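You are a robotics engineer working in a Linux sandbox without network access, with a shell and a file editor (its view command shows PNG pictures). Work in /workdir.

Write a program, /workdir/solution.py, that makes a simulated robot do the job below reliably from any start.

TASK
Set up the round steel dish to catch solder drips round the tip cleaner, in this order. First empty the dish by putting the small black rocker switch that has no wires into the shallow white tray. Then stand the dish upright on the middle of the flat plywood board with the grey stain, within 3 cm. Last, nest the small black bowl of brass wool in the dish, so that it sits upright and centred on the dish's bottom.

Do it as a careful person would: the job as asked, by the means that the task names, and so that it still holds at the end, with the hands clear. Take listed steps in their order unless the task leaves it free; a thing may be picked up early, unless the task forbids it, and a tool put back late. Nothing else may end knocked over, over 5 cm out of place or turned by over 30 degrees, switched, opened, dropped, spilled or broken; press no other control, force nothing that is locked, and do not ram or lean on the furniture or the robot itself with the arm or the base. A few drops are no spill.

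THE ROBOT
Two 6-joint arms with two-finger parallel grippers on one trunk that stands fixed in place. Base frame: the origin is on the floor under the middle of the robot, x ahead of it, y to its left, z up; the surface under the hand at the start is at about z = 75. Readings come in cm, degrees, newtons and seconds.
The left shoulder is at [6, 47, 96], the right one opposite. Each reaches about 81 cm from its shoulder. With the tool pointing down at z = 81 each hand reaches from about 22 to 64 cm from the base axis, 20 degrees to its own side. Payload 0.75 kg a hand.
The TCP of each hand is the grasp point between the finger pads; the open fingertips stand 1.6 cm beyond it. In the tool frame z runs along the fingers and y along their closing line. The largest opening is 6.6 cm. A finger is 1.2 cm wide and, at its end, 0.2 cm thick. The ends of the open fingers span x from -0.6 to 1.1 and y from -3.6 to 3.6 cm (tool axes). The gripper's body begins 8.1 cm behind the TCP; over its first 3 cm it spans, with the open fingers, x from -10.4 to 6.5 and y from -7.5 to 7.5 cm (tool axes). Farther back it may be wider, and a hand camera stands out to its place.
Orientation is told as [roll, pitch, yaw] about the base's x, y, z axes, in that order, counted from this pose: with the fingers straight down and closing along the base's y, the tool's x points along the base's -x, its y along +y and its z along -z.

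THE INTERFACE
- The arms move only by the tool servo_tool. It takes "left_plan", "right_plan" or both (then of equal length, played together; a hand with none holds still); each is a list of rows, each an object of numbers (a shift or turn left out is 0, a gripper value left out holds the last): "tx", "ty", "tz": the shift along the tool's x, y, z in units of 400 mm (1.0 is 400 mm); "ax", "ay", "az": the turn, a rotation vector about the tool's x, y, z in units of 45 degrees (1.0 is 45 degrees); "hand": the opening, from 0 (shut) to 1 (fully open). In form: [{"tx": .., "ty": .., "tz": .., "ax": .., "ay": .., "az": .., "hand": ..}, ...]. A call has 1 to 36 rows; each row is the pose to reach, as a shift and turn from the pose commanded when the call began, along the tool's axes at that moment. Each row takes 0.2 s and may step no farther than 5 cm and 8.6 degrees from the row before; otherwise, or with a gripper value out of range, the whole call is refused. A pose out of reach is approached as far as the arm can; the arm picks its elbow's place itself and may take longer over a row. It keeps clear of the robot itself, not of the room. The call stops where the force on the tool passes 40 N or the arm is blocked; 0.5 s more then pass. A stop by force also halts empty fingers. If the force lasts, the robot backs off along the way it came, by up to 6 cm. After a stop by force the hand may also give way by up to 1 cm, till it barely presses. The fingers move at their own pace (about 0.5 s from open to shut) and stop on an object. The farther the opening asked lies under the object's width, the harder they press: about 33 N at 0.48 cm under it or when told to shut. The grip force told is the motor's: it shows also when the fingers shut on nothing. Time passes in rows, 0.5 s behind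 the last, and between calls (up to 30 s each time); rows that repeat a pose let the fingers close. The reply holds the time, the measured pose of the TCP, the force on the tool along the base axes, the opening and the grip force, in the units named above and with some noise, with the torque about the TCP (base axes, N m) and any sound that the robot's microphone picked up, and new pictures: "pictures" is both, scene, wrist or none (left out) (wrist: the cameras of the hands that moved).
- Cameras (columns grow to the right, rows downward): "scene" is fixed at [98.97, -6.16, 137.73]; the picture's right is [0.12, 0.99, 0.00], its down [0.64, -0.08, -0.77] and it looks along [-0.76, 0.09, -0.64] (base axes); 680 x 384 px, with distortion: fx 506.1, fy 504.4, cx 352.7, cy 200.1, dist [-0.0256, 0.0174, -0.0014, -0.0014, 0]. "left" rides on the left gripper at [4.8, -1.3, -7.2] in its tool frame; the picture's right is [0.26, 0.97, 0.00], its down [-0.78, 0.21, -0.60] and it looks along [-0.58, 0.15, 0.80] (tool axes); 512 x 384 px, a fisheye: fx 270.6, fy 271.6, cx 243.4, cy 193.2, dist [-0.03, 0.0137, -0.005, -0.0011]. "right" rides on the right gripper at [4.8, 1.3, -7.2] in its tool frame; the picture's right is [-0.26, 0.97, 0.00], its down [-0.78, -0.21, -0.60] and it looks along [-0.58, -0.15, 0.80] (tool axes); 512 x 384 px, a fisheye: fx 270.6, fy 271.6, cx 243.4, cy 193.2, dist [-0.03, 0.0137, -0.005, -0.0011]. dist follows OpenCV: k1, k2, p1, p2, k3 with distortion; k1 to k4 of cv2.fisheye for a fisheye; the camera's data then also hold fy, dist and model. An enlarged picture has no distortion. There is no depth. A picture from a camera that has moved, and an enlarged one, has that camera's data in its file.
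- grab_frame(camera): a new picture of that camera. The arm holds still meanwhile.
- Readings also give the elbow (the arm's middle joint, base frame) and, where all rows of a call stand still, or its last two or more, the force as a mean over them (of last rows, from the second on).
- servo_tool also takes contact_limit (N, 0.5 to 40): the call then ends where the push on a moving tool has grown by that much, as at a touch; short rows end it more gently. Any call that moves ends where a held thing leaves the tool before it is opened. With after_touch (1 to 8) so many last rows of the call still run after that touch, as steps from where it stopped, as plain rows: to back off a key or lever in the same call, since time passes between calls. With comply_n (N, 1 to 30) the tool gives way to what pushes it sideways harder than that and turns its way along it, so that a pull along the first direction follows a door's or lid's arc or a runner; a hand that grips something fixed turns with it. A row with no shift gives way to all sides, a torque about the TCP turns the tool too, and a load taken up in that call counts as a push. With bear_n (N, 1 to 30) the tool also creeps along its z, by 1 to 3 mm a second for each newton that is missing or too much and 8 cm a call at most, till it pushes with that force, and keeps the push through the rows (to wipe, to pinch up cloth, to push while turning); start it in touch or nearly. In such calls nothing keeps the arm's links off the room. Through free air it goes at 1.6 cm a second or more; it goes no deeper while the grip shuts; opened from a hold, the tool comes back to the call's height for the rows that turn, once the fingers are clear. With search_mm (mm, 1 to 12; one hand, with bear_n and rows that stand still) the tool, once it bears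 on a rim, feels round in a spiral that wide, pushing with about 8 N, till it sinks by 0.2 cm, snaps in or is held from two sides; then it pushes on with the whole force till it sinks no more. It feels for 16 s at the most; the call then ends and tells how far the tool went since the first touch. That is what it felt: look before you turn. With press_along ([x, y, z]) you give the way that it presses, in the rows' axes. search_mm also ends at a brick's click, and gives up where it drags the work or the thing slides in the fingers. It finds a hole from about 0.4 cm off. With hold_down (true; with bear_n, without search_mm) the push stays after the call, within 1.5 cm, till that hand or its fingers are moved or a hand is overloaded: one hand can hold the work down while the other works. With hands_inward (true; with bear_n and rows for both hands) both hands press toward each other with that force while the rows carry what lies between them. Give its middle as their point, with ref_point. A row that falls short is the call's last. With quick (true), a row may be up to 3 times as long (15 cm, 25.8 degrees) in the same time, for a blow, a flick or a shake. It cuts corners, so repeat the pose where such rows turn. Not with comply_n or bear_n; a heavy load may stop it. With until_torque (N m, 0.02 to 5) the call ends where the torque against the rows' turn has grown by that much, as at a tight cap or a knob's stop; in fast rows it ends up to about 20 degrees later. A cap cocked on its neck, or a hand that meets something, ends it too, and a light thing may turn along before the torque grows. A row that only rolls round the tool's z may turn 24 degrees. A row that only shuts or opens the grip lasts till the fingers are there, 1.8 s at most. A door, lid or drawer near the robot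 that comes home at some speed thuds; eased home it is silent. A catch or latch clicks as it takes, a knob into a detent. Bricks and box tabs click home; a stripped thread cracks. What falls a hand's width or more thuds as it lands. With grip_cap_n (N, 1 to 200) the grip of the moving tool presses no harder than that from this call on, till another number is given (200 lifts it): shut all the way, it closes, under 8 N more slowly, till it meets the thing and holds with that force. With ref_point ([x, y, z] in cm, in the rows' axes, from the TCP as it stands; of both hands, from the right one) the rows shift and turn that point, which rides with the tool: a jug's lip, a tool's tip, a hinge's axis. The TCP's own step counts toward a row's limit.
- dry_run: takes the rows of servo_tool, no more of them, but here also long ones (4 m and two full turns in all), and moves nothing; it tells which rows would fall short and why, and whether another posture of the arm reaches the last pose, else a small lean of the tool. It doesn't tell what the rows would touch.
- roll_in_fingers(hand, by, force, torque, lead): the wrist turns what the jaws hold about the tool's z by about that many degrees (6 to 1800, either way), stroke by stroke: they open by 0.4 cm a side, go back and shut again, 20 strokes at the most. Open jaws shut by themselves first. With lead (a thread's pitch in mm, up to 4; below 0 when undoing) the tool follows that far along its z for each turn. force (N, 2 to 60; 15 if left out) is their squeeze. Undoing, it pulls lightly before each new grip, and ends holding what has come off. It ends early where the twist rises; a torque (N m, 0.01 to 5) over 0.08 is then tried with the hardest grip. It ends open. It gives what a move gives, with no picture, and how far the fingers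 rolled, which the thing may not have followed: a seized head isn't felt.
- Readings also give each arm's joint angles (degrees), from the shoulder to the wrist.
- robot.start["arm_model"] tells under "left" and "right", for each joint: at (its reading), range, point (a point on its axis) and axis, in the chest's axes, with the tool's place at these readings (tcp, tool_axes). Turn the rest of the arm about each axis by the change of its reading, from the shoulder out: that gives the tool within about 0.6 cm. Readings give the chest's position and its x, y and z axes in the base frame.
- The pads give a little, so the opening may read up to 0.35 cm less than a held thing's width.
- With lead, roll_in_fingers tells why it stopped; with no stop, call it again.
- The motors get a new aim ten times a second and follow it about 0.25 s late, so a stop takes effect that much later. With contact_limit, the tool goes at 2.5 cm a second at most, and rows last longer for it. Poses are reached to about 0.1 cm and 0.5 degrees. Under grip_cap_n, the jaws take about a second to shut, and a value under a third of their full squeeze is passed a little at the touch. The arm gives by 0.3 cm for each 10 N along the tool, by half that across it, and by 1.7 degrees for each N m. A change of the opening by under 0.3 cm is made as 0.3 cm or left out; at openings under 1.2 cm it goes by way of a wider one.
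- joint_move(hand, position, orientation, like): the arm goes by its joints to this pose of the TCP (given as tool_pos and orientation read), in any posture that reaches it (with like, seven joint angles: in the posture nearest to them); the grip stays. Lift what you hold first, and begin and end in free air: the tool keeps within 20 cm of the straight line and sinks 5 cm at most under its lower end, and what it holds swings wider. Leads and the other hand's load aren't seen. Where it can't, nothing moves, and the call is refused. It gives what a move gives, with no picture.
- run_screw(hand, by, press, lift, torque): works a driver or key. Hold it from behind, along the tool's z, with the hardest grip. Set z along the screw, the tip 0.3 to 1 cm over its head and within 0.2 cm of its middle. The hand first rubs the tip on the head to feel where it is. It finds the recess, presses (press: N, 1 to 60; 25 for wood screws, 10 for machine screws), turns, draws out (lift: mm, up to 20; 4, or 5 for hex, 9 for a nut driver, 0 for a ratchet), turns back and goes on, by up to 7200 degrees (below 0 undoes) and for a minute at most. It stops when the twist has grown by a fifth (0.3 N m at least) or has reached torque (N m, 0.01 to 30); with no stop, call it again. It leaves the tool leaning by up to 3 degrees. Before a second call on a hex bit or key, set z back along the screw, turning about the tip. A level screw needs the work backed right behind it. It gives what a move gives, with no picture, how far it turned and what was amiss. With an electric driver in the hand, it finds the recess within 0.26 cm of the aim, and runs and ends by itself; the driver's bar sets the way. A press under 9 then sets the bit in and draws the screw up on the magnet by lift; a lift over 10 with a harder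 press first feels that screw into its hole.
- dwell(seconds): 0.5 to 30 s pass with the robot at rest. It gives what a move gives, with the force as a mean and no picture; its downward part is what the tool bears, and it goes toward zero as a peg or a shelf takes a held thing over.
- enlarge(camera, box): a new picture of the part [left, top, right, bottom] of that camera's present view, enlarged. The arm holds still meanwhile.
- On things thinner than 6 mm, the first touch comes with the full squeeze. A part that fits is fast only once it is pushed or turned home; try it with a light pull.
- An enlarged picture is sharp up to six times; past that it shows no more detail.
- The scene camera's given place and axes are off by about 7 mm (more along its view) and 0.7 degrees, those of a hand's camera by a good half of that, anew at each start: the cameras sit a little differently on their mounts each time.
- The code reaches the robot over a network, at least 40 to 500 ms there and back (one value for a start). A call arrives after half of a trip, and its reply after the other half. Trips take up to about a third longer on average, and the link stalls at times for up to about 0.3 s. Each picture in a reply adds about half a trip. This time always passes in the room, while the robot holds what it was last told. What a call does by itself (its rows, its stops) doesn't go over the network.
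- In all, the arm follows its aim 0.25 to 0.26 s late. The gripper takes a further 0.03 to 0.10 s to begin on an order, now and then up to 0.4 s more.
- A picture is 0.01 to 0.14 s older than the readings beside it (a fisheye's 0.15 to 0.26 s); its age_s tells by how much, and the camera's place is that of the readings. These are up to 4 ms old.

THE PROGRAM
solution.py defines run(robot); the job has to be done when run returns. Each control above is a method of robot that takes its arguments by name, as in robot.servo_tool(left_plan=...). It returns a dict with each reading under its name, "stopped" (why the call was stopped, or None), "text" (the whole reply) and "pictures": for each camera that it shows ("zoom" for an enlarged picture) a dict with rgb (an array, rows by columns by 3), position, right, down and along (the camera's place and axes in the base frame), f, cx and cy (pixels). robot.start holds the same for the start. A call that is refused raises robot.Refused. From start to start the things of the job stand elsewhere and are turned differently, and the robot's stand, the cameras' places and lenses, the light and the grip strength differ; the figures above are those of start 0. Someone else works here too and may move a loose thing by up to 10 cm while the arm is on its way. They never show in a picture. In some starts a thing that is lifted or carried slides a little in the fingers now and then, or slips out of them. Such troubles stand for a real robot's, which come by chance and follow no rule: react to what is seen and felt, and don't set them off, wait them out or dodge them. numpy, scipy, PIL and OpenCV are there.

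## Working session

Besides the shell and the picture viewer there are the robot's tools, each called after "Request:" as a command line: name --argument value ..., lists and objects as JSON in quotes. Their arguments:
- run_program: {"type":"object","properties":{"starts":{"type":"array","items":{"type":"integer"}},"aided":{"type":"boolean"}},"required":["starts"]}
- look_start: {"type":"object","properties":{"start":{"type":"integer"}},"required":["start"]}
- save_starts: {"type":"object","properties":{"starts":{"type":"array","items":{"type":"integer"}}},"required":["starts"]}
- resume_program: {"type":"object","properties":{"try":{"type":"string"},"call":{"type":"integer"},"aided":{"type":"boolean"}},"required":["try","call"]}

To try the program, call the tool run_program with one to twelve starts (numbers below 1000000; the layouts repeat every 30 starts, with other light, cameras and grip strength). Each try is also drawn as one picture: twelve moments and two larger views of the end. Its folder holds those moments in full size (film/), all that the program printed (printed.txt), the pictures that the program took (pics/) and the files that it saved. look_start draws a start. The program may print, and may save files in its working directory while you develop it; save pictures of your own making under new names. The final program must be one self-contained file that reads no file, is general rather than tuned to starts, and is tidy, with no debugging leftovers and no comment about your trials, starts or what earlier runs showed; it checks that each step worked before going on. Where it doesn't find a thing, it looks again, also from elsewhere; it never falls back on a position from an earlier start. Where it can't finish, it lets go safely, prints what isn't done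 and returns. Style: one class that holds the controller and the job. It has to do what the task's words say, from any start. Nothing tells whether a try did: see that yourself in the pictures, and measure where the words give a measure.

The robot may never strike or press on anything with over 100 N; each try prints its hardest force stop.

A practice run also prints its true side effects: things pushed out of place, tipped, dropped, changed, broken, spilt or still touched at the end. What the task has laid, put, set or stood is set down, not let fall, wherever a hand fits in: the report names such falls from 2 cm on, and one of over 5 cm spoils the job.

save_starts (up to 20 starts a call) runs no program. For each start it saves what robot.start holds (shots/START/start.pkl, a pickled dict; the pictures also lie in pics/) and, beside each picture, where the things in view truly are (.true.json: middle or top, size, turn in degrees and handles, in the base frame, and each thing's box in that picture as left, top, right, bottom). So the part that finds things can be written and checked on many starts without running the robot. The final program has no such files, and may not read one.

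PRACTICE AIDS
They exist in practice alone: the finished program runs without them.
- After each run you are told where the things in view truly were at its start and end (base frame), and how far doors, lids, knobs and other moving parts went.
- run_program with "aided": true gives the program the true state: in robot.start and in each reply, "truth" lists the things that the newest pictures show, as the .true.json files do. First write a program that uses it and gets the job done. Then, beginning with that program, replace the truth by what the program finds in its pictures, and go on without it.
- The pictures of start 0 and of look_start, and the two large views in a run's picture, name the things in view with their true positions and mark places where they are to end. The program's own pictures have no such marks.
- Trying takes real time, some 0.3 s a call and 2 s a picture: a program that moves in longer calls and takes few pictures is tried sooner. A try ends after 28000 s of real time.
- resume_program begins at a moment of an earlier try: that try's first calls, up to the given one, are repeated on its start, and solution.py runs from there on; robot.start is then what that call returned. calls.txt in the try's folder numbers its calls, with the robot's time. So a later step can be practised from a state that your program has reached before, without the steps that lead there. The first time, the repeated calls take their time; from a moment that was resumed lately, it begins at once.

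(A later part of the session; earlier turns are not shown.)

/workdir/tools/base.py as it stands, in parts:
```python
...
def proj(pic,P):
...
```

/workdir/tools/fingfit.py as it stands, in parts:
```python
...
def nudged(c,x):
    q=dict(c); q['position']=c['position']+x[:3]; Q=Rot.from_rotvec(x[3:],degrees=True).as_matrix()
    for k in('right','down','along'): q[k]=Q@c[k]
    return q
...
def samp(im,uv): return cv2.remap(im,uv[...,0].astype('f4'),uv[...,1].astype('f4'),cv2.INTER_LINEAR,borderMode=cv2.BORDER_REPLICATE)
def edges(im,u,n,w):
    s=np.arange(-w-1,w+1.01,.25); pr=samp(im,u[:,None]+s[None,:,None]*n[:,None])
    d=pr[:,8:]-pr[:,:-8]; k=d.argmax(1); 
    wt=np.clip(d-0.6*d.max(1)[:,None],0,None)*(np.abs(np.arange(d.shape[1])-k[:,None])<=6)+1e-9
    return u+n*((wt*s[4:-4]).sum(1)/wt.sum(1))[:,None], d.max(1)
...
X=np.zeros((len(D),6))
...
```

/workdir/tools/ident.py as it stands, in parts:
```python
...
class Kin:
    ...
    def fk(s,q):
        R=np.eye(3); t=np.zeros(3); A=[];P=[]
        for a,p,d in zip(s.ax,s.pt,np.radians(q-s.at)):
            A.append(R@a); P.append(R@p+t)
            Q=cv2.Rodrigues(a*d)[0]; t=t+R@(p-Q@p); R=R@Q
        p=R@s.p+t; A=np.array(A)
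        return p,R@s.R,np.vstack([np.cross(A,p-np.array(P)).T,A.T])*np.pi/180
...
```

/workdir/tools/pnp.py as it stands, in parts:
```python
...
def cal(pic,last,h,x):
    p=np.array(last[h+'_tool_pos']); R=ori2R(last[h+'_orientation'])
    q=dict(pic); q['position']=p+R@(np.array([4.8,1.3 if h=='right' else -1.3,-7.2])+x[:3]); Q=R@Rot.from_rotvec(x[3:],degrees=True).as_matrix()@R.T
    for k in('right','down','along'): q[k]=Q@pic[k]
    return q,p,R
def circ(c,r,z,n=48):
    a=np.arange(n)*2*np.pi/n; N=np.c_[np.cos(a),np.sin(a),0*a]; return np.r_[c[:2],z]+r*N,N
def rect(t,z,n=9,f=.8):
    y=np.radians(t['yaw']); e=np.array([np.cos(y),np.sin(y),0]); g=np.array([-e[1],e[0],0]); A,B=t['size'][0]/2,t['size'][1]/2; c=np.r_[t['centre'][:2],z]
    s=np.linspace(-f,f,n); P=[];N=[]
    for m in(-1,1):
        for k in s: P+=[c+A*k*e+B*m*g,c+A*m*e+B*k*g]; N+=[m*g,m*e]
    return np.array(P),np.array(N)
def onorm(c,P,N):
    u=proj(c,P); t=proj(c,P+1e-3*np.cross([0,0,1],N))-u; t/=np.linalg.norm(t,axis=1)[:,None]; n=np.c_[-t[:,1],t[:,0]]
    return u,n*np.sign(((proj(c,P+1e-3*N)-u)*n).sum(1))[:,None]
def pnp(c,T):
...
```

```bash
cd /workdir; cat tools/pnp.py; cat tools/fingfit.py; cat tools/ident.py
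```

```text
import sys,json; sys.path.insert(0,'/workdir/tools')
from fingfit import *
Z=np.load('view/fing.npz'); X=Z['X']; V=Z['V']
def cal(pic,last,h,x):
    p=np.array(last[h+'_tool_pos']); R=ori2R(last[h+'_orientation'])
    q=dict(pic); q['position']=p+R@(np.array([4.8,1.3 if h=='right' else -1.3,-7.2])+x[:3]); Q=R@Rot.from_rotvec(x[3:],degrees=True).as_matrix()@R.T
    for k in('right','down','along'): q[k]=Q@pic[k]
    return q,p,R
def circ(c,r,z,n=48):
    a=np.arange(n)*2*np.pi/n; N=np.c_[np.cos(a),np.sin(a),0*a]; return np.r_[c[:2],z]+r*N,N
def rect(t,z,n=9,f=.8):
    y=np.radians(t['yaw']); e=np.array([np.cos(y),np.sin(y),0]); g=np.array([-e[1],e[0],0]); A,B=t['size'][0]/2,t['size'][1]/2; c=np.r_[t['centre'][:2],z]
    s=np.linspace(-f,f,n); P=[];N=[]
    for m in(-1,1):
        for k in s: P+=[c+A*k*e+B*m*g,c+A*m*e+B*k*g]; N+=[m*g,m*e]
    return np.array(P),np.array(N)
def onorm(c,P,N):
    u=proj(c,P); t=proj(c,P+1e-3*np.cross([0,0,1],N))-u; t/=np.linalg.norm(t,axis=1)[:,None]; n=np.c_[-t[:,1],t[:,0]]
    return u,n*np.sign(((proj(c,P+1e-3*N)-u)*n).sum(1))[:,None]
def pnp(c,T):
    I=cv2.GaussianBlur(c['rgb'].astype('f4'),(0,0),.8); ch=(I[...,0]-I[...,2])/(I[...,0]+I[...,2]+20)*100; lum=np.log(I.sum(2)+20)*50
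    dark=cv2.dilate((I[...,0]<55).astype('u1'),np.ones((5,5))); 
    parts=[(circ(T['steel dish']['centre'],5.45,79.1),ch),(rect(T['sleeve tray'],76.6),ch),(rect(T['plywood offcut'],76.8,14,.9),-lum)]
    def vis(u): return (u[:,0]>5)&(u[:,0]<505)&(u[:,1]>5)&(u[:,1]<378)&(samp(dark.astype('f4'),u[None])[0]<.5)
    g=np.stack(np.meshgrid(*[np.arange(-5,5.1,.5)]*3),-1).reshape(-1,3); best=[]
    UN=[onorm(c,P,N) for (P,N),f in parts]
    for w in g:
        cc=nudged(c,np.r_[0,0,0,w]); sc=0
        for ((P,N),f),(u0,n) in zip(parts,UN):
            u=proj(cc,P); sc+=(np.clip(samp(f,(u+2*n)[None])-samp(f,(u-2*n)[None]),-10,10)[0]*vis(u)).sum()
        best.append(sc)
    x=np.r_[0,0,0,g[np.argmax(best)]]
    for w in[6,4,3,2]:
        E=[]
        for (P,N),f in parts:
            u,n=onorm(nudged(c,x),P,N); e,st=edges(f,u,n,w); ok=vis(u)&(st>3); E.append((P[ok],e[ok],n[ok]))
        P,e,n=[np.vstack(a) for a in zip(*E)]
        o=least_squares(lambda x:np.r_[((proj(nudged(c,x),P)-e)*n).sum(1)/.4,x[:3]/3],x,loss='cauchy'); x=o.x
    return x,np.median(np.abs(o.fun))*.4,len(P)
if __name__=='__main__':
 for i in range(12):
  s=pickle.load(open(f'shots/{i}/start.pkl','rb')); T={}
  for c in ['scene','left','right']:
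    for t in json.load(open(f'shots/{i}/pics/000_{c}.true.json'))['things']:
        if 'centre' in t: T[t['name']]=t
  for k,h in enumerate(['left','right']):
    c,p,R=cal(s['pictures'][h],s,h,X[2*i+k]); x,m,n=pnp(c,T)
    Q=Rot.from_rotvec(x[3:],degrees=True).as_matrix(); tcp=c['position']+x[:3]+Q@(p-c['position'])
    print(i,h,'cam',np.round(x,2),'res %.2f'%m,n,'tcp shift',np.round(tcp-p,2),'finger cal (base)',np.round(R@X[2*i+k][:3],2))
import sys; sys.path.insert(0,'/workdir/tools')
from fing import *
def nominal(pic,h):
    sg=1 if h=='right' else -1
    q=dict(pic); q['position']=np.array([4.8,1.3*sg,-7.2])
    Rm=Rot.from_matrix(np.array([[-.2559*sg,.9667,0],[-.7756,-.2054*sg,-.5969],[-.577,-.1526*sg,.8024]]).T).as_matrix()
    q['right'],q['down'],q['along']=Rm.T
    return q
def nudged(c,x):
    q=dict(c); q['position']=c['position']+x[:3]; Q=Rot.from_rotvec(x[3:],degrees=True).as_matrix()
    for k in('right','down','along'): q[k]=Q@c[k]
    return q
def model(V,w=6.6):
    V=V.reshape(-1,3); P=[];T=[]
    for sg in(1,-1):
        W=(V+[0,(w-6.6)/2,0])*[1,sg,1]
        for a,b,n,lo,hi in[(0,1,14,0,.93),(2,3,5,.25,.75),(4,5,16,.06,1)]:
            t=np.linspace(lo,hi,n)[:,None]; P.append(W[a]+t*(W[b]-W[a])); T.append(np.tile((W[b]-W[a])*sg,(n,1)))
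    return np.vstack(P),np.vstack(T)
def normals(c,P,T):
    u=proj(c,P); t=proj(c,P+1e-3*T)-u; t/=np.linalg.norm(t,axis=1)[:,None]
    return u,np.c_[-t[:,1],t[:,0]]
def samp(im,uv): return cv2.remap(im,uv[...,0].astype('f4'),uv[...,1].astype('f4'),cv2.INTER_LINEAR,borderMode=cv2.BORDER_REPLICATE)
def edges(im,u,n,w):
    s=np.arange(-w-1,w+1.01,.25); pr=samp(im,u[:,None]+s[None,:,None]*n[:,None])
    d=pr[:,8:]-pr[:,:-8]; k=d.argmax(1); 
    wt=np.clip(d-0.6*d.max(1)[:,None],0,None)*(np.abs(np.arange(d.shape[1])-k[:,None])<=6)+1e-9
    return u+n*((wt*s[4:-4]).sum(1)/wt.sum(1))[:,None], d.max(1)
V=np.array([[1.6,5.02,-2.0],[0.86,3.57,1.6],[.85,3.3,1.66],[-.15,3.3,1.66],[-.15,3.3,1.6],[-1.78,3.73,-3.]]).ravel()
D=[]
for i in range(20):
    s=pickle.load(open(f'shots/{i}/start.pkl','rb'))
    for h in['left','right']:
        D.append((nominal(s['pictures'][h],h),cv2.GaussianBlur(s['pictures'][h]['rgb'][...,0].astype('f4'),(0,0),.7),s[h+'_grip_width']))
X=np.zeros((len(D),6))
if __name__=='__main__':
  P,T=model(V)
  g=np.stack(np.meshgrid(*[np.arange(-.8,.81,.1)]*3),-1).reshape(-1,3)
  for k,(c,im,w) in enumerate(D):
    u,n=normals(c,P,T); U=proj(c,P[None]-g[:,None])
    sc=(np.log(samp(im,U+3*n)+10)-np.log(samp(im,U-3*n)+10)).mean(1); X[k,:3]=g[sc.argmax()]
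    if k<4: print(X[k],sc.max(),sc.min())
  for wd in[10,4,3,3]:
    P,T=model(V); E=[]
    for (c,im,w),x in zip(D,X):
        u,n=normals(nudged(c,x),P,T); e,st=edges(im,u,n,wd); E.append((e,n,st>12))
    V0=V.copy()
    def res(z):
        P,_=model(z[:18]); Xs=z[18:].reshape(-1,6)
        r=[((proj(nudged(c,x),P)-e)*n).sum(1)*ok for (c,im,w),x,(e,n,ok) in zip(D,Xs,E)]
        Vv=z[:18].reshape(-1,3)
        return np.r_[np.concatenate(r)/.3,(Xs/[.25,.25,.25,.3,.3,.3]).ravel()*.5,(z[:18]-V0)/1.,(Vv[:,2]-V0[2::3])[[0,1,4,5]]*100,(Vv[2:4,0]-V0[[6,9]])*100,Xs.mean(0)*100,(Vv[2:5,1]-3.3)*3000]
    o=least_squares(res,np.r_[V,X.ravel()],loss='cauchy' if wd<10 else 'soft_l1',max_nfev=15); V=o.x[:18]; X=o.x[18:].reshape(-1,6)
    print(wd,np.median(np.abs(o.fun[:len(D)*70]))*.3,'\n',V.reshape(-1,3),X.mean(0),X.std(0))
  print(X[0::2].mean(0),X[1::2].mean(0)); print(X[:8])
  np.savez('view/fing.npz',V=V,X=X)
  P,T=model(V); out=[]
  for k in range(4):
    c=D[k][0]; im=cv2.resize(c['rgb'],None,fx=2,fy=2)
    for u in proj(nudged(c,X[k]),P): cv2.circle(im,tuple(int(a) for a in u*2+1),2,(0,255,0),-1)
    out.append(im[150:700,50:950])
  cv2.imwrite('view/a.png',np.vstack([np.hstack(out[:2]),np.hstack(out[2:])])[...,::-1])
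import sys; sys.path.insert(0,'tools')
from base import *
np.set_printoptions(linewidth=200,suppress=True,precision=2)
J=[0,1,3,4,5,6]
class Kin:
    def __init__(s,m,chest):
        s.at=np.array(m['at'])[J]; s.pt=np.array(m['point'])[J]+chest; s.ax=np.array(m['axis'])[J]; s.ax/=np.linalg.norm(s.ax,axis=1)[:,None]
        s.p=np.array(m['tcp'])+chest; s.R=Rot.from_matrix(np.array(m['tool_axes']).T).as_matrix()
    def fk(s,q):
        R=np.eye(3); t=np.zeros(3); A=[];P=[]
        for a,p,d in zip(s.ax,s.pt,np.radians(q-s.at)):
            A.append(R@a); P.append(R@p+t)
            Q=cv2.Rodrigues(a*d)[0]; t=t+R@(p-Q@p); R=R@Q
        p=R@s.p+t; A=np.array(A)
        return p,R@s.R,np.vstack([np.cross(A,p-np.array(P)).T,A.T])*np.pi/180
    def ik(s,p,R,q):
        q=q.copy()
        for _ in range(20):
            p1,R1,Jm=s.fk(q); e=np.r_[p-p1,Rot.from_matrix(R@R1.T).as_rotvec()]
            q+=np.linalg.solve(Jm,e)
            if np.abs(e).max()<1e-6:break
        return q
```

```bash
cd /workdir; cat > tools/a4.py <<'EOF'
import sys; sys.path.insert(0,'/workdir/tools')
from pnp import *
np.set_printoptions(linewidth=200,suppress=True,precision=2)
for i in (4,8):
  s,log=pickle.load(open(f'runs/005_start{i}/log.pkl','rb')); T={}
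  for c in ['scene','left','right']:
    for t in json.load(open(f'shots/{i}/pics/000_{c}.true.json'))['things']:
        if 'centre' in t: T[t['name']]=t
  for tag,h,r,last in log:
    k=h=='right'
    c,p,R=cal(r['pictures'][h],last,h,X[2*i+k]); x,m,n=pnp(c,T)
    Q=Rot.from_rotvec(x[3:],degrees=True).as_matrix(); tcp=c['position']+x[:3]+Q@(p-c['position'])
    print(i,h,'rot base',x[3:],'tool',R.T@x[3:],'res %.2f'%m,n,'tcp shift base',tcp-p,'tool',R.T@(tcp-p),np.array(last[h+'_joint angles']))
EOF
time python3 tools/a4.py; cat tools/fing.py | head -20
```

```text
4 left rot base [-0.79  0.72 -1.22] tool [ 1.07 -0.04  1.22] res 0.32 96 tcp shift base [-0.14 -0.2   0.46] tool [-0.04 -0.24 -0.47] [44.5 23.6  0.  74.  -0.1 82.6  0.2]
4 left rot base [-1.41  0.86 -1.05] tool [ 1.61 -0.46  1.01] res 0.35 70 tcp shift base [-0.08  0.04  0.44] tool [ 0.08 -0.03 -0.44] [47.2 26.8  0.  79.9  0.  72.3 -0.2]
4 left rot base [-0.33  1.41 -1.45] tool [1.54 0.76 1.12] res 0.12 69 tcp shift base [ 0.31 -0.14  0.47] tool [-0.42  0.12 -0.38] [45.2 28.9  0.  77.6  0.2 60.  -0.3]
4 left rot base [-0.96  1.88 -1.63] tool [ 1.58 -1.42  1.61] res 0.20 88 tcp shift base [ 0.25 -0.17  0.41] tool [-0.1   0.28 -0.4 ] [ 44.9  33.    0.   66.6   0.1  79.9 -59.9]
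4 left rot base [-2.84  1.98 -1.58] tool [2.23 2.64 1.58] res 0.45 77 tcp shift base [0.32 0.52 0.55] tool [-0.45  0.42 -0.55] [45.  33.   0.  66.4 -0.1 80.5 59.9]
4 left rot base [-0.8   1.39 -0.92] tool [-0.37  1.77  0.38] res 0.23 63 tcp shift base [0.37 0.11 0.52] tool [-0.35 -0.33 -0.44] [46.5 20.2  0.  94.2  0.3 47.1 89.6]
4 left rot base [-1.21  0.88 -1.48] tool [1.68 0.41 1.2 ] res 0.36 103 tcp shift base [0.17 0.18 0.29] tool [-0.14  0.23 -0.27] [ 48.2  14.6   0.  102.9  -5.7  53.3  30.7]
4 left rot base [-1.29  0.29 -0.92] tool [ 0.83 -1.13  0.78] res 0.33 81 tcp shift base [-0.06 -0.09  0.35] tool [-0.13 -0.09 -0.34] [ 44.1  14.    0.  103.6   5.6  53.6 -30.2]
4 left rot base [ 0.36  2.19 -2.09] tool [2.06 0.9  2.07] res 0.27 72 tcp shift base [ 0.59 -0.59  0.64] tool [-0.73  0.42 -0.63] [ 35.1  31.1   0.   67.5   0.3  80.7 -40.1]
4 left rot base [-0.53  1.23 -1.22] tool [1.49 0.23 1.02] res 0.21 91 tcp shift base [ 0.09 -0.19  0.51] tool [-0.28 -0.02 -0.48] [56.5 23.2  0.  82.4 -0.5 66.   0. ]
4 left rot base [-0.82  0.66 -1.25] tool [ 1.06 -0.09  1.24] res 0.31 89 tcp shift base [-0.14 -0.2   0.48] tool [-0.05 -0.24 -0.48] [44.2 22.7  0.  74.8  0.4 81.9 -0.2]
4 right rot base [-2.32 -4.71 -3.46] tool [ 5.18 -1.    3.41] res 0.28 77 tcp shift base [-0.29  0.78 -0.47] tool [-0.44  0.71  0.48] [ 53.   50.5   0.   25.6   0.  103.4   0.1]
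4 right rot base [-1.43 -4.07 -2.48] tool [ 4.17 -1.09  2.49] res 0.24 79 tcp shift base [ 0.12  0.39 -0.42] tool [-0.39  0.12  0.41] [55.6 51.   0.  38.  -0.1 91.1 -0.4]
4 right rot base [-2.02 -2.29 -2.67] tool [3.64 0.25 1.78] res 0.25 79 tcp shift base [ 0.29  0.67 -0.04] tool [-0.67  0.17  0.22] [53.  53.6  0.  31.9  0.  79.6 -0.3]
4 right rot base [-2.32 -2.83 -3.6 ] tool [ 3.79 -1.68  3.03] res 0.24 91 tcp shift base [ 0.09  0.63 -0.  ] tool [-0.35  0.52  0.08] [53.5 61.1  0.  15.5 -1.9 95.1 27.7]
4 right rot base [-2.27 -2.86 -3.67] tool [ 4.06 -0.39  3.19] res 0.27 85 tcp shift base [ 0.09  0.61 -0.07] tool [-0.49  0.36  0.13] [53.3 62.6  0.  11.9 -0.5 98.3  7.3]
4 right rot base [-1.77 -1.92 -1.34] tool [-0.33  2.87  0.49] res 0.19 93 tcp shift base [0.08 0.68 0.08] tool [-0.33 -0.6   0.1 ] [ 54.7  38.3   0.   65.    0.1  59.  -90.2]
4 right rot base [-1.76 -3.06 -1.33] tool [3.5  1.23 0.7 ] res 0.34 83 tcp shift base [-0.    0.38 -0.19] tool [-0.33  0.07  0.26] [ 53.4  30.8   0.   76.2   4.9  63.6 -28.8]
4 right rot base [-1.43 -3.35 -1.28] tool [ 3.09 -2.19  0.73] res 0.32 75 tcp shift base [0.03 0.44 0.01] tool [-0.24  0.37  0.03] [56.5 30.3  0.  76.7 -4.6 63.8 28.2]
4 right rot base [-3.   -2.27 -3.56] tool [ 3.25 -2.04  3.48] res 0.17 47 tcp shift base [0.3 0.6 0.1] tool [-0.36  0.57 -0.08] [ 45.2  60.3   0.   13.3   0.1 105.3  40.1]
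4 right rot base [-1.55  0.15 -2.03] tool [0.89 1.45 1.91] res 0.23 78 tcp shift base [0.57 0.18 1.56] tool [-0.66 -0.43 -1.47] [62.9 49.1  0.  35.4 -0.3 86.5  0.5]
4 right rot base [-1.39 -4.08 -3.33] tool [ 4.17 -1.33  3.25] res 0.26 78 tcp shift base [-0.08  0.41 -0.54] tool [-0.27  0.3   0.55] [ 53.   50.3   0.   26.2   0.2 102.4  -0.5]
8 left rot base [ 1.81 -3.25 -2.53] tool [-3.56 -1.07  2.54] res 0.30 106 tcp shift base [ 0.44 -0.18 -0.16] tool [-0.44  0.18  0.16] [44.3 23.4  0.  74.3  0.  82.2  0. ]
8 left rot base [ 1.58 -3.23 -3.08] tool [-3.42 -1.02  3.11] res 0.30 94 tcp shift base [ 0.35 -0.23 -0.11] tool [-0.41  0.1   0.11] [47.2 27.   0.  79.6  0.1 73.  -0.2]
8 left rot base [ 3.06 -2.28 -3.33] tool [-2.86  0.58  4.14] res 0.18 73 tcp shift base [ 0.37 -0.63  0.27] tool [-0.75 -0.18 -0.09] [45.3 29.   0.  77.5  0.  59.6 -0.2]
8 left rot base [ 2.01 -3.1  -2.8 ] tool [-2.47  2.69  2.85] res 0.24 93 tcp shift base [ 0.29 -0.42 -0.1 ] tool [-0.33  0.38  0.11] [ 44.8  32.7   0.   66.9  -0.1  79.7 -59.8]
8 left rot base [ 0.31 -2.06 -3.06] tool [ 0.22 -2.08  3.05] res 0.33 84 tcp shift base [0.66 0.3  0.14] tool [-0.71  0.12 -0.13] [45.1 33.   0.  66.6 -0.1 80.5 59.5]
8 left rot base [ 2.22 -2.65 -3.84] tool [ 0.2  -2.05  4.73] res 0.30 73 tcp shift base [ 0.29 -0.41  0.08] tool [ 0.07 -0.49  0.08] [46.7 20.3  0.  94.   0.2 47.2 90.1]
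8 left rot base [ 1.09 -2.88 -3.99] tool [-1.25 -2.3   4.31] res 0.38 92 tcp shift base [ 0.41 -0.2   0.02] tool [-0.45 -0.05  0.06] [ 48.1  14.8   0.  102.4  -5.8  53.4  30.8]
8 left rot base [ 1.77 -3.16 -3.77] tool [-2.88  0.68  4.31] res 0.19 86 tcp shift base [ 0.25 -0.31 -0.25] tool [-0.33  0.14  0.31] [ 43.9  14.2   0.  103.3   5.7  54.2 -30.5]
8 left rot base [ 2.21 -3.44 -2.43] tool [-3.84  1.22  2.53] res 0.26 85 tcp shift base [ 0.03 -0.18 -0.21] tool [-0.18 -0.02  0.21] [ 35.2  30.2   0.   69.3   0.3  79.2 -39.9]
8 left rot base [ 1.51 -3.93 -2.82] tool [-3.67 -0.88  3.38] res 0.24 93 tcp shift base [ 0.1  -0.46 -0.07] tool [-0.43 -0.17  0.13] [56.4 23.1  0.  82.  -0.1 66.7 -0.6]
8 left rot base [ 1.84 -3.26 -2.5 ] tool [-3.56 -1.04  2.54] res 0.26 94 tcp shift base [ 0.4  -0.17 -0.14] tool [-0.41  0.16  0.15] [44.3 23.   0.  74.8  0.3 81.6 -0.1]
8 right rot base [-1.49 -2.57 -2.31] tool [ 2.96 -0.38  2.3 ] res 0.26 88 tcp shift base [ 0.44  0.41 -0.02] tool [-0.59 -0.1   0.03] [ 53.   50.7   0.   25.6  -0.3 103.5   0.5]
8 right rot base [-1.13 -2.85 -1.68] tool [ 2.98 -0.66  1.7 ] res 0.27 78 tcp shift base [0.24 0.21 0.03] tool [-0.31 -0.08 -0.04] [55.6 51.1  0.  39.1 -0.2 90.4 -0.3]
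8 right rot base [-0.15 -0.06 -2.47] tool [0.79 0.09 2.35] res 0.27 69 tcp shift base [0.65 0.21 0.42] tool [-0.65 -0.4  -0.26] [53.2 53.2  0.  30.9  0.  80.4 -0.3]
8 right rot base [-1.86 -2.79 -2.74] tool [ 3.45 -1.54  2.11] res 0.24 89 tcp shift base [ 0.05  0.62 -0.08] tool [-0.34  0.5   0.16] [53.4 60.2  0.  16.4 -1.9 93.2 22.3]
8 right rot base [-0.95 -0.3  -3.21] tool [1.33 0.48 3.05] res 0.21 69 tcp shift base [0.6  0.31 0.41] tool [-0.69 -0.24 -0.31] [53.2 62.4  0.  11.8 -0.2 97.1  4.7]
8 right rot base [-1.08 -2.61 -1.06] tool [0.61 2.95 0.18] res 0.37 71 tcp shift base [-0.09  0.46 -0.09] tool [-0.33 -0.28  0.18] [ 54.7  38.6   0.   65.   -0.1  58.9 -90.2]
8 right rot base [-1.64 -3.04 -0.97] tool [3.4  1.1  0.37] res 0.26 83 tcp shift base [-0.04  0.44 -0.22] tool [-0.38  0.12  0.29] [ 53.3  30.9   0.   76.    5.1  63.9 -28.8]
8 right rot base [-1.27 -3.29 -0.82] tool [ 2.86 -2.21  0.31] res 0.29 81 tcp shift base [ 0.04  0.54 -0.01] tool [-0.3   0.45  0.06] [56.6 30.2  0.  77.  -5.  63.6 28.1]
8 right rot base [-3.27 -2.12 -3.41] tool [ 3.48 -1.91  3.33] res 0.15 58 tcp shift base [0.27 0.84 0.08] tool [-0.34  0.82 -0.06] [ 45.   59.6   0.   14.    0.5 104.9  40.2]
8 right rot base [-1.08 -0.75 -2.44] tool [ 1.38 -0.3   2.39] res 0.30 82 tcp shift base [0.64 0.32 0.34] tool [-0.73  0.05 -0.31] [50.8 51.5  0.  34.1 -0.1 92.2 27.4]
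8 right rot base [-1.61 -0.41 -3.21] tool [1.31 1.03 3.2 ] res 0.23 77 tcp shift base [0.96 0.53 0.56] tool [-1.01 -0.44 -0.56] [ 52.8  52.4   0.   23.1  -0.1 104.3   0.2]
import sys; sys.path.insert(0,'/workdir/tools')
from base import *
from scipy.optimize import least_squares
np.set_printoptions(linewidth=200,suppress=True,precision=3)
def toolcam(pic,rd,h):
    p=np.array(rd[h+'_tool_pos']); R=ori2R(rd[h+'_orientation'])
    q=dict(pic); q['position']=R.T@(pic['position']-p)
    for k in('right','down','along'): q[k]=R.T@pic[k]
    return q
def ray(pic,uv):
    a=(uv[0]-pic['cx'])/pic['f']; b=(uv[1]-pic['cy'])/pic.get('fy',pic['f'])
    return a*pic['right']+b*pic['down']+pic['along']
if __name__=='__main__':
    start,log=pickle.load(open('runs/003_start0/log.pkl','rb'))
    for h in ['left','right']:
        A=[]
        for i in range(20):
            s=pickle.load(open(f'shots/{i}/start.pkl','rb')); q=toolcam(s['pictures'][h],s,h); A.append(np.r_[q['position'],q['right'],q['down'],q['along']])
        print(np.round(np.mean(A,0),4).tolist(),np.std(A,0))
    for k,h,pts in [(0,'left',[(118,210,-1),(115,245,-1),(355,268,1),(339,296,1),(0,220,-1),(512,375,1),(0,452,-1),(392,512,1)]),(1,'right',[(1015-680,210,1),(1018-680,246,1),(781-680,271,-1),(797-680,299,-1)])]:
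real	1m54.127s
user	1m51.374s
sys	0m0.384s
```

```bash
cd /workdir; cat > tools/a5.py <<'EOF'
import sys; sys.path.insert(0,'/workdir/tools')
from pnp import *
import pnp as PN
np.set_printoptions(linewidth=200,suppress=True,precision=2)
def corr(c,T):
    I=cv2.GaussianBlur(c['rgb'].astype('f4'),(0,0),.8); ch=(I[...,0]-I[...,2])/(I[...,0]+I[...,2]+20)*100; lum=np.log(I.sum(2)+20)*50
    dark=cv2.dilate((I[...,0]<55).astype('u1'),np.ones((5,5))); 
    parts=[(circ(T['steel dish']['centre'],5.45,79.1),ch),(rect(T['sleeve tray'],76.6),ch),(rect(T['plywood offcut'],76.8,14,.9),-lum)]
    def vis(u): return (u[:,0]>5)&(u[:,0]<505)&(u[:,1]>5)&(u[:,1]<378)&(samp(dark.astype('f4'),u[None])[0]<.5)
    x,m,n=pnp(c,T); E=[]
    for k,((P,N),f) in enumerate(parts):
        u,n=onorm(nudged(c,x),P,N); e,st=edges(f,u,n,2); ok=vis(u)&(st>3); E.append((P[ok],e[ok],n[ok],np.full((ok.sum(),1),k)))
    return x,[np.vstack(a) for a in zip(*E)]
out={}
for i in (4,8):
  s,log=pickle.load(open(f'runs/005_start{i}/log.pkl','rb')); T={}
  for c in ['scene','left','right']:
    for t in json.load(open(f'shots/{i}/pics/000_{c}.true.json'))['things']:
        if 'centre' in t: T[t['name']]=t
  for tag,h,r,last in log:
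    k=h=='right'
    c,p,R=cal(r['pictures'][h],last,h,X[2*i+k]); x,E=corr(c,T)
    out.setdefault((i,h),[]).append((c,p,R,np.array(last[h+'_joint angles']),x,E,s['arm_model'][h]))
pickle.dump(out,open('view/a5.pkl','wb'))
EOF
time python3 tools/a5.py
```

```text
real	1m52.531s
user	1m48.006s
sys	0m0.483s
```

```bash
cd /workdir; cat > tools/a6.py <<'EOF'
import sys; sys.path.insert(0,'/workdir/tools')
from pnp import *
from ident import Kin,J
np.set_printoptions(linewidth=200,suppress=True,precision=2)
D=pickle.load(open('view/a5.pkl','rb'))
def moved(c,p,dp,Q):
    q=dict(c); q['position']=p+dp+Q@(c['position']-p)
    for k in('right','down','along'): q[k]=Q@c[k]
    return q
rv=lambda w:Rot.from_rotvec(w,degrees=True).as_matrix()
for key,L in D.items():
    K=Kin(L[0][6],np.array([0,0,96.]))
    Js=[K.fk(l[3][J])[2] for l in L]
    def mk(models):
        n=sum({'tool':6,'toolrot':3,'joint':6,'base':6,'baserot':3,'basepos':3,'lens':5,'sag':2}[m] for m in models)
        def res(z,each=False):
            out=[]
            for (c,p,R,q,x,(P,e,nn,k),_),Jm in zip(L,Js):
                dp=np.zeros(3); w=np.zeros(3); i=0; c=dict(c)
                for m in models:
                    if m=='tool': dp+=R@z[i:i+3]; w+=R@z[i+3:i+6]; i+=6
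                    if m=='toolrot': w+=R@z[i:i+3]; i+=3
                    if m=='base': dp+=z[i:i+3]; w+=z[i+3:i+6]; i+=6
                    if m=='baserot': w+=z[i:i+3]; i+=3
                    if m=='basepos': dp+=z[i:i+3]; i+=3
                    if m=='joint': t=Jm@z[i:i+6]; dp+=t[:3]; w+=np.degrees(t[3:]); i+=6
                    if m=='lens': c['f']*=1+z[i]/100; c['fy']*=1+z[i+1]/100; c['cx']+=z[i+2]; c['cy']+=z[i+3]; c['dist']=np.array(c['dist'])+[z[i+4]/100,0,0,0]; i+=5
                out.append(((proj(moved(c,p,dp,rv(w)),P)-e)*nn).sum(1))
            if each: return np.array([np.median(np.abs(o)) for o in out])
            return np.r_[np.concatenate(out),z*.05]
        o=least_squares(res,np.zeros(n),loss='soft_l1'); o=least_squares(res,o.x,loss='cauchy',f_scale=.7)
        print(key,models,'cost %.0f'%o.cost,'med %.2f'%np.median(np.abs(o.fun)),o.x,res(o.x,True))
    for m in (['tool'],['base'],['joint'],['joint','tool'],['base','tool'],['joint','basepos'],['joint','base'],['joint','tool','lens']): mk(m)
EOF
time python3 tools/a6.py
```

```text
(4, 'left') ['tool'] cost 341 med 1.02 [-0.25  0.06 -0.42  1.48  0.18  1.35] [0.5  0.64 0.42 2.91 3.93 3.44 1.24 2.36 1.83 0.5  0.5 ]
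(4, 'left') ['base'] cost 217 med 0.73 [ 0.11 -0.02  0.47 -1.18  1.12 -1.34] [0.38 0.57 0.97 0.97 0.77 2.3  1.15 0.78 0.48 0.49 0.46]
(4, 'left') ['joint'] cost 157 med 0.60 [-0.49 -0.23 -0.43  1.47  0.47 -2.18] [0.5  0.6  0.5  0.63 0.8  0.8  0.6  0.45 0.62 0.62 0.57]
(4, 'left') ['joint', 'tool'] cost 140 med 0.52 [-0.38  0.16 -0.71  1.3   0.66 -8.86 -0.04  0.09 -0.16  0.23 -0.18 -6.8 ] [0.59 0.49 0.31 0.49 0.7  0.63 0.62 0.34 0.56 0.52 0.61]
(4, 'left') ['base', 'tool'] cost 146 med 0.52 [ 0.01  0.09  0.39 -1.47  1.11  1.54 -0.15 -0.01  0.03 -0.09  0.09  2.9 ] [0.44 0.5  0.47 0.44 0.64 0.34 0.61 0.68 0.39 0.9  0.52]
(4, 'left') ['joint', 'basepos'] cost 153 med 0.52 [-0.29  0.58 -0.4   1.43  0.12 -2.03  0.17  0.08  0.78] [0.57 0.41 0.34 0.74 0.82 0.6  0.48 0.37 0.55 0.48 0.56]
(4, 'left') ['joint', 'base'] cost 147 med 0.48 [ 0.03  0.76 -0.43  0.81  0.02 -2.37  0.26  0.21  0.91 -0.63  0.56  0.77] [0.52 0.33 0.24 0.66 0.72 0.55 0.54 0.35 0.52 0.48 0.57]
(4, 'left') ['joint', 'tool', 'lens'] cost 123 med 0.45 [-0.36  0.11 -0.55  1.27  0.47 -4.13 -0.33  0.3  -0.24 -0.32 -0.48 -2.48 -0.53 -0.96  3.02  4.13  0.48] [0.41 0.53 0.33 0.48 0.74 0.55 0.54 0.25 0.6  0.38 0.4 ]
(4, 'right') ['tool'] cost 439 med 1.43 [-0.61  0.23 -0.11  3.98  0.18  2.75] [0.53 0.32 1.53 2.4  0.41 8.25 5.96 5.18 6.19 1.2  0.47]
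(4, 'right') ['base'] cost 323 med 1.19 [-0.09  0.52  0.01 -2.08 -3.62 -3.  ] [0.61 1.35 1.21 0.76 1.08 3.43 1.92 1.61 2.39 1.61 0.59]
(4, 'right') ['joint'] cost 164 med 0.60 [ 1.43  0.38 -0.32 -3.92 -0.76  3.74] [0.53 0.37 0.56 0.9  0.62 0.46 0.52 0.94 0.63 0.67 0.6 ]
(4, 'right') ['joint', 'tool'] cost 150 med 0.58 [ 1.22  0.45 -0.1  -3.52 -0.97  0.22 -0.09  0.08 -0.22  0.47  0.09  3.25] [0.54 0.34 0.58 0.71 0.57 0.73 0.69 0.71 0.61 0.41 0.56]
(4, 'right') ['base', 'tool'] cost 221 med 0.63 [-0.2   0.62 -0.18 -2.44 -3.54  1.05 -0.2  -0.31 -0.05 -0.12 -0.18  3.92] [0.4  0.59 0.33 0.64 1.04 0.43 1.67 1.51 0.75 0.87 0.33]
(4, 'right') ['joint', 'basepos'] cost 143 med 0.56 [ 1.    0.79 -0.13 -3.97 -0.91  3.32 -0.33  0.38  0.66] [0.45 0.47 0.57 0.79 0.56 0.47 0.6  0.8  0.43 0.57 0.6 ]
(4, 'right') ['joint', 'base'] cost 137 med 0.52 [ 0.99  0.86 -0.16 -3.61 -0.86  3.12 -0.29  0.36  0.72 -0.22 -0.51 -0.25] [0.51 0.45 0.62 0.6  0.56 0.4  0.58 0.58 0.52 0.44 0.58]
(4, 'right') ['joint', 'tool', 'lens'] cost 121 med 0.43 [ 1.21  0.49 -0.07 -3.46 -1.05 -0.27  0.15 -0.12 -1.04  0.73  0.13  4.01  2.45  1.49 -3.82  2.76  0.51] [0.31 0.28 0.38 0.65 0.41 0.45 0.58 0.42 0.44 0.73 0.37]
(8, 'left') ['tool'] cost 677 med 2.71 [-0.5  -0.2   0.13 -4.23 -0.75  2.74] [ 0.68  0.46  3.13  8.95  5.4  15.    6.81  5.43  6.25  1.43  0.51]
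(8, 'left') ['base'] cost 303 med 1.03 [ 0.22 -0.49  0.02  2.48 -3.37 -2.92] [1.11 0.52 0.96 0.67 1.24 1.41 1.77 1.02 1.03 1.2  1.22]
(8, 'left') ['joint'] cost 165 med 0.52 [ 1.43  0.13 -0.16 -3.73 -0.85 -0.59] [0.51 0.44 0.53 0.81 0.68 0.97 0.48 0.43 0.57 0.41 0.49]
(8, 'left') ['joint', 'tool'] cost 131 med 0.42 [ 1.46  0.2   0.03 -3.74 -1.06 -3.59 -0.14  0.01 -0.12 -0.06  0.04 -2.96] [0.35 0.34 0.51 0.37 0.76 0.52 0.54 0.38 0.35 0.42 0.32]
(8, 'left') ['base', 'tool'] cost 245 med 0.81 [ 0.2  -0.37  0.22  2.54 -3.42 -6.6  -0.1  -0.01  0.27 -0.11 -0.11 -3.7 ] [0.8  0.73 0.51 0.63 0.59 1.16 0.94 0.86 0.99 1.15 0.71]
(8, 'left') ['joint', 'basepos'] cost 154 med 0.49 [ 1.18  0.13  0.51 -3.77 -1.34 -0.82 -0.03 -0.33  0.38] [0.47 0.49 0.48 0.78 0.66 0.66 0.49 0.32 0.54 0.38 0.47]
(8, 'left') ['joint', 'base'] cost 153 med 0.48 [ 1.26  0.22  0.41 -3.78 -1.23 -1.08 -0.01 -0.29  0.41 -0.06 -0.11  0.35] [0.44 0.47 0.47 0.73 0.72 0.63 0.53 0.34 0.5  0.42 0.46]
(8, 'left') ['joint', 'tool', 'lens'] cost 121 med 0.40 [ 1.47  0.38 -0.11 -3.76 -1.   -2.35 -0.43  0.1  -0.39 -0.1  -0.71 -1.71 -0.23 -0.57 -0.11  5.38  0.42] [0.49 0.28 0.35 0.4  0.51 0.41 0.49 0.29 0.45 0.4  0.43]
(8, 'right') ['tool'] cost 442 med 1.60 [-0.55 -0.11 -0.11  1.66 -0.69  2.73] [ 1.72  1.17  0.67  0.93  1.35 10.19  3.92  2.42  1.98  1.45  1.35]
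(8, 'right') ['base'] cost 353 med 1.46 [ 0.06  0.42  0.04 -1.62 -3.02 -2.15] [0.76 1.33 2.27 0.69 1.63 2.49 2.23 2.41 1.84 0.76 0.98]
(8, 'right') ['joint'] cost 201 med 0.65 [ 1.15  0.16 -0.06 -3.28 -0.89  2.92] [0.57 0.53 0.84 0.67 0.78 0.65 0.59 0.4  0.75 0.87 0.69]
(8, 'right') ['joint', 'tool'] cost 188 med 0.58 [  1.16   0.52  -0.17  -3.29  -1.07 -48.12  -0.07   0.08  -0.31   0.25   0.22  51.08] [0.51 0.53 0.96 0.55 0.74 0.45 0.68 0.57 0.48 0.7  0.65]
(8, 'right') ['base', 'tool'] cost 268 med 0.86 [ 0.04  0.19 -0.22 -1.05 -3.27  2.48 -0.29 -0.01 -0.12  0.28  0.62  4.52] [0.73 0.41 0.53 0.46 1.41 0.98 1.88 1.84 1.1  0.88 0.57]
(8, 'right') ['joint', 'basepos'] cost 181 med 0.54 [ 0.34  1.27  0.24 -3.62 -1.37  2.7  -0.7   0.97  1.38] [0.6  0.54 0.65 0.56 0.7  0.5  0.61 0.6  0.39 0.44 0.55]
(8, 'right') ['joint', 'base'] cost 178 med 0.64 [ 1.24  0.91  0.28 -4.38 -0.62  2.02 -0.02  0.56  0.96  1.31  0.27 -1.23] [0.68 0.65 0.78 0.47 0.71 0.48 0.48 0.67 0.57 0.66 0.71]
(8, 'right') ['joint', 'tool', 'lens'] cost 170 med 0.51 [  1.2    0.6   -0.12  -3.32  -1.19 -74.96   0.02   0.08  -1.13  -0.1   -0.3   77.71   2.68   1.79   1.59   4.39  -0.44] [0.46 0.49 1.04 0.44 0.65 0.52 0.4  0.46 0.45 0.74 0.45]
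real	0m6.427s
user	0m9.219s
sys	0m0.260s
```

```bash
cd /workdir; cat tools/sheet.py; ls runs/005_start8/pics | head -30; python3 tools/sheet.py view/a.png 3 $(ls runs/005_start8/pics/*left.png | head -9); cat shots/8/pics/000_scene.true.json | head -c 3000
```

```text
import sys
from PIL import Image, ImageDraw
out,cols=sys.argv[1],int(sys.argv[2]); fs=sys.argv[3:]
ims=[Image.open(f).convert('RGB') for f in fs]
w=max(i.width for i in ims); h=max(i.height for i in ims)
S=Image.new('RGB',(w*cols,h*((len(ims)+cols-1)//cols)))
for k,(i,f) in enumerate(zip(ims,fs)):
    ImageDraw.Draw(i).text((3,3),'/'.join(f.split('/')[-3:]),fill=(0,255,0))
    S.paste(i,((k%cols)*w,(k//cols)*h))
if S.width>1800: S=S.resize((1800,S.height*1800//S.width),Image.LANCZOS)
S.save(out)
000_left.json
000_left.png
000_right.json
000_right.png
000_scene.json
000_scene.png
005_left.json
005_left.png
008_left.json
008_left.png
012_left.json
012_left.png
015_left.json
015_left.png
019_left.json
019_left.png
022_left.json
022_left.png
026_left.json
026_left.png
030_left.json
030_left.png
033_left.json
033_left.png
037_left.json
037_left.png
040_left.json
040_left.png
045_right.json
045_right.png
{"time_s": 0.0, "things": [{"name": "spare rocker switch", "centre": [53.0, 5.0, 76.5], "size": [2.3, 2.3, 2.3], "yaw": -90.0, "tilt": 0, "foot_top_z": [75.4, 77.7], "box": [289, 334, 305, 352]}, {"name": "sleeve tray", "top": [39.1, 18.5, 75.4], "size": [10.4, 7.9], "yaw": 38.0}, {"name": "steel dish", "centre": [53.0, 5.0, 77.0], "size": [11.0, 10.7, 4.1], "yaw": -90.0, "tilt": 0, "foot_top_z": [75.0, 79.1], "box": [257, 304, 334, 378]}, {"name": "plywood offcut", "centre": [34.8, -6.8, 75.9], "size": [22.0, 15.0, 1.8], "yaw": -74.0, "tilt": 0, "foot_top_z": [75.0, 76.8], "box": [233, 193, 380, 288]}, {"name":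 "brass wool tip cleaner", "centre": [53.6, -7.7, 76.4], "size": [6.2, 6.0, 2.8], "yaw": 40.0, "tilt": 0, "foot_top_z": [75.0, 77.8], "box": [209, 286, 252, 329]}, {"name": "sleeve tray", "centre": [39.1, 18.5, 75.8], "size": [11.0, 8.5, 1.6], "yaw": 38.0, "tilt": 0, "foot_top_z": [75.0, 76.6], "box": [392, 291, 458, 359]}, {"name": "spare switch rocker", "centre": [53.0, 5.0, 77.6], "moves": "turns", "axis": [0.0, -1.0, 0.0], "pivot": [53.0, 5.0, 77.5], "now": -8.0, "shut_open": [-8.0, 8.0], "box": [291, 336, 302, 346]}, {"name": "wooden stick", "centre": [31.0, 36.0, 75.2], "size": [15.8, 0.4, 0.5], "yaw": -76.0, "tilt": 0, "foot_top_z": [75.0, 75.5], "box": [498, 327, 608, 361]}, {"name": "sponge", "centre": [66.0, -14.0, 76.6], "corners": [[70.5, -17.0, 77.9], [70.5, -11.0, 75.3], [61.5, -11.0, 75.3], [61.5, -17.0, 75.3]], "top_z": 78.2, "box": [98, 309, 180, 385]}, {"name": "wax tin", "centre": [66.0, -3.0, 76.0], "size": [7.2, 7.2, 2.0], "yaw": -90.0, "tilt": 0, "foot_top_z": [75.0, 77.0], "box": [165, 360, 222, 401]}, {"name": "tape measure", "centre": [66.0, 8.0, 78.3], "size": [7.2, 3.2, 6.7], "yaw": -80.0, "tilt": 1, "foot_top_z": [75.0, 81.7], "box": [235, 398, 250, 401]}, {"name": "pliers handle", "centre": [36.8, 49.0, 75.5], "moves": "turns", "axis": [0.0, 0.0, 1.0], "pivot": [40.9, 53.1, 75.6], "now": 41.0, "shut_open": [0.0, 44.0], "box": [610, 372, 627, 400]}, {"name": "soldering iron rest", "centre": [55.0, 42.9, 77.7], "size": [20.1, 7.0, 5.5], "yaw": -86.0, "tilt": 0, "foot_top_z": [75.0, 80.5]}]}
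```

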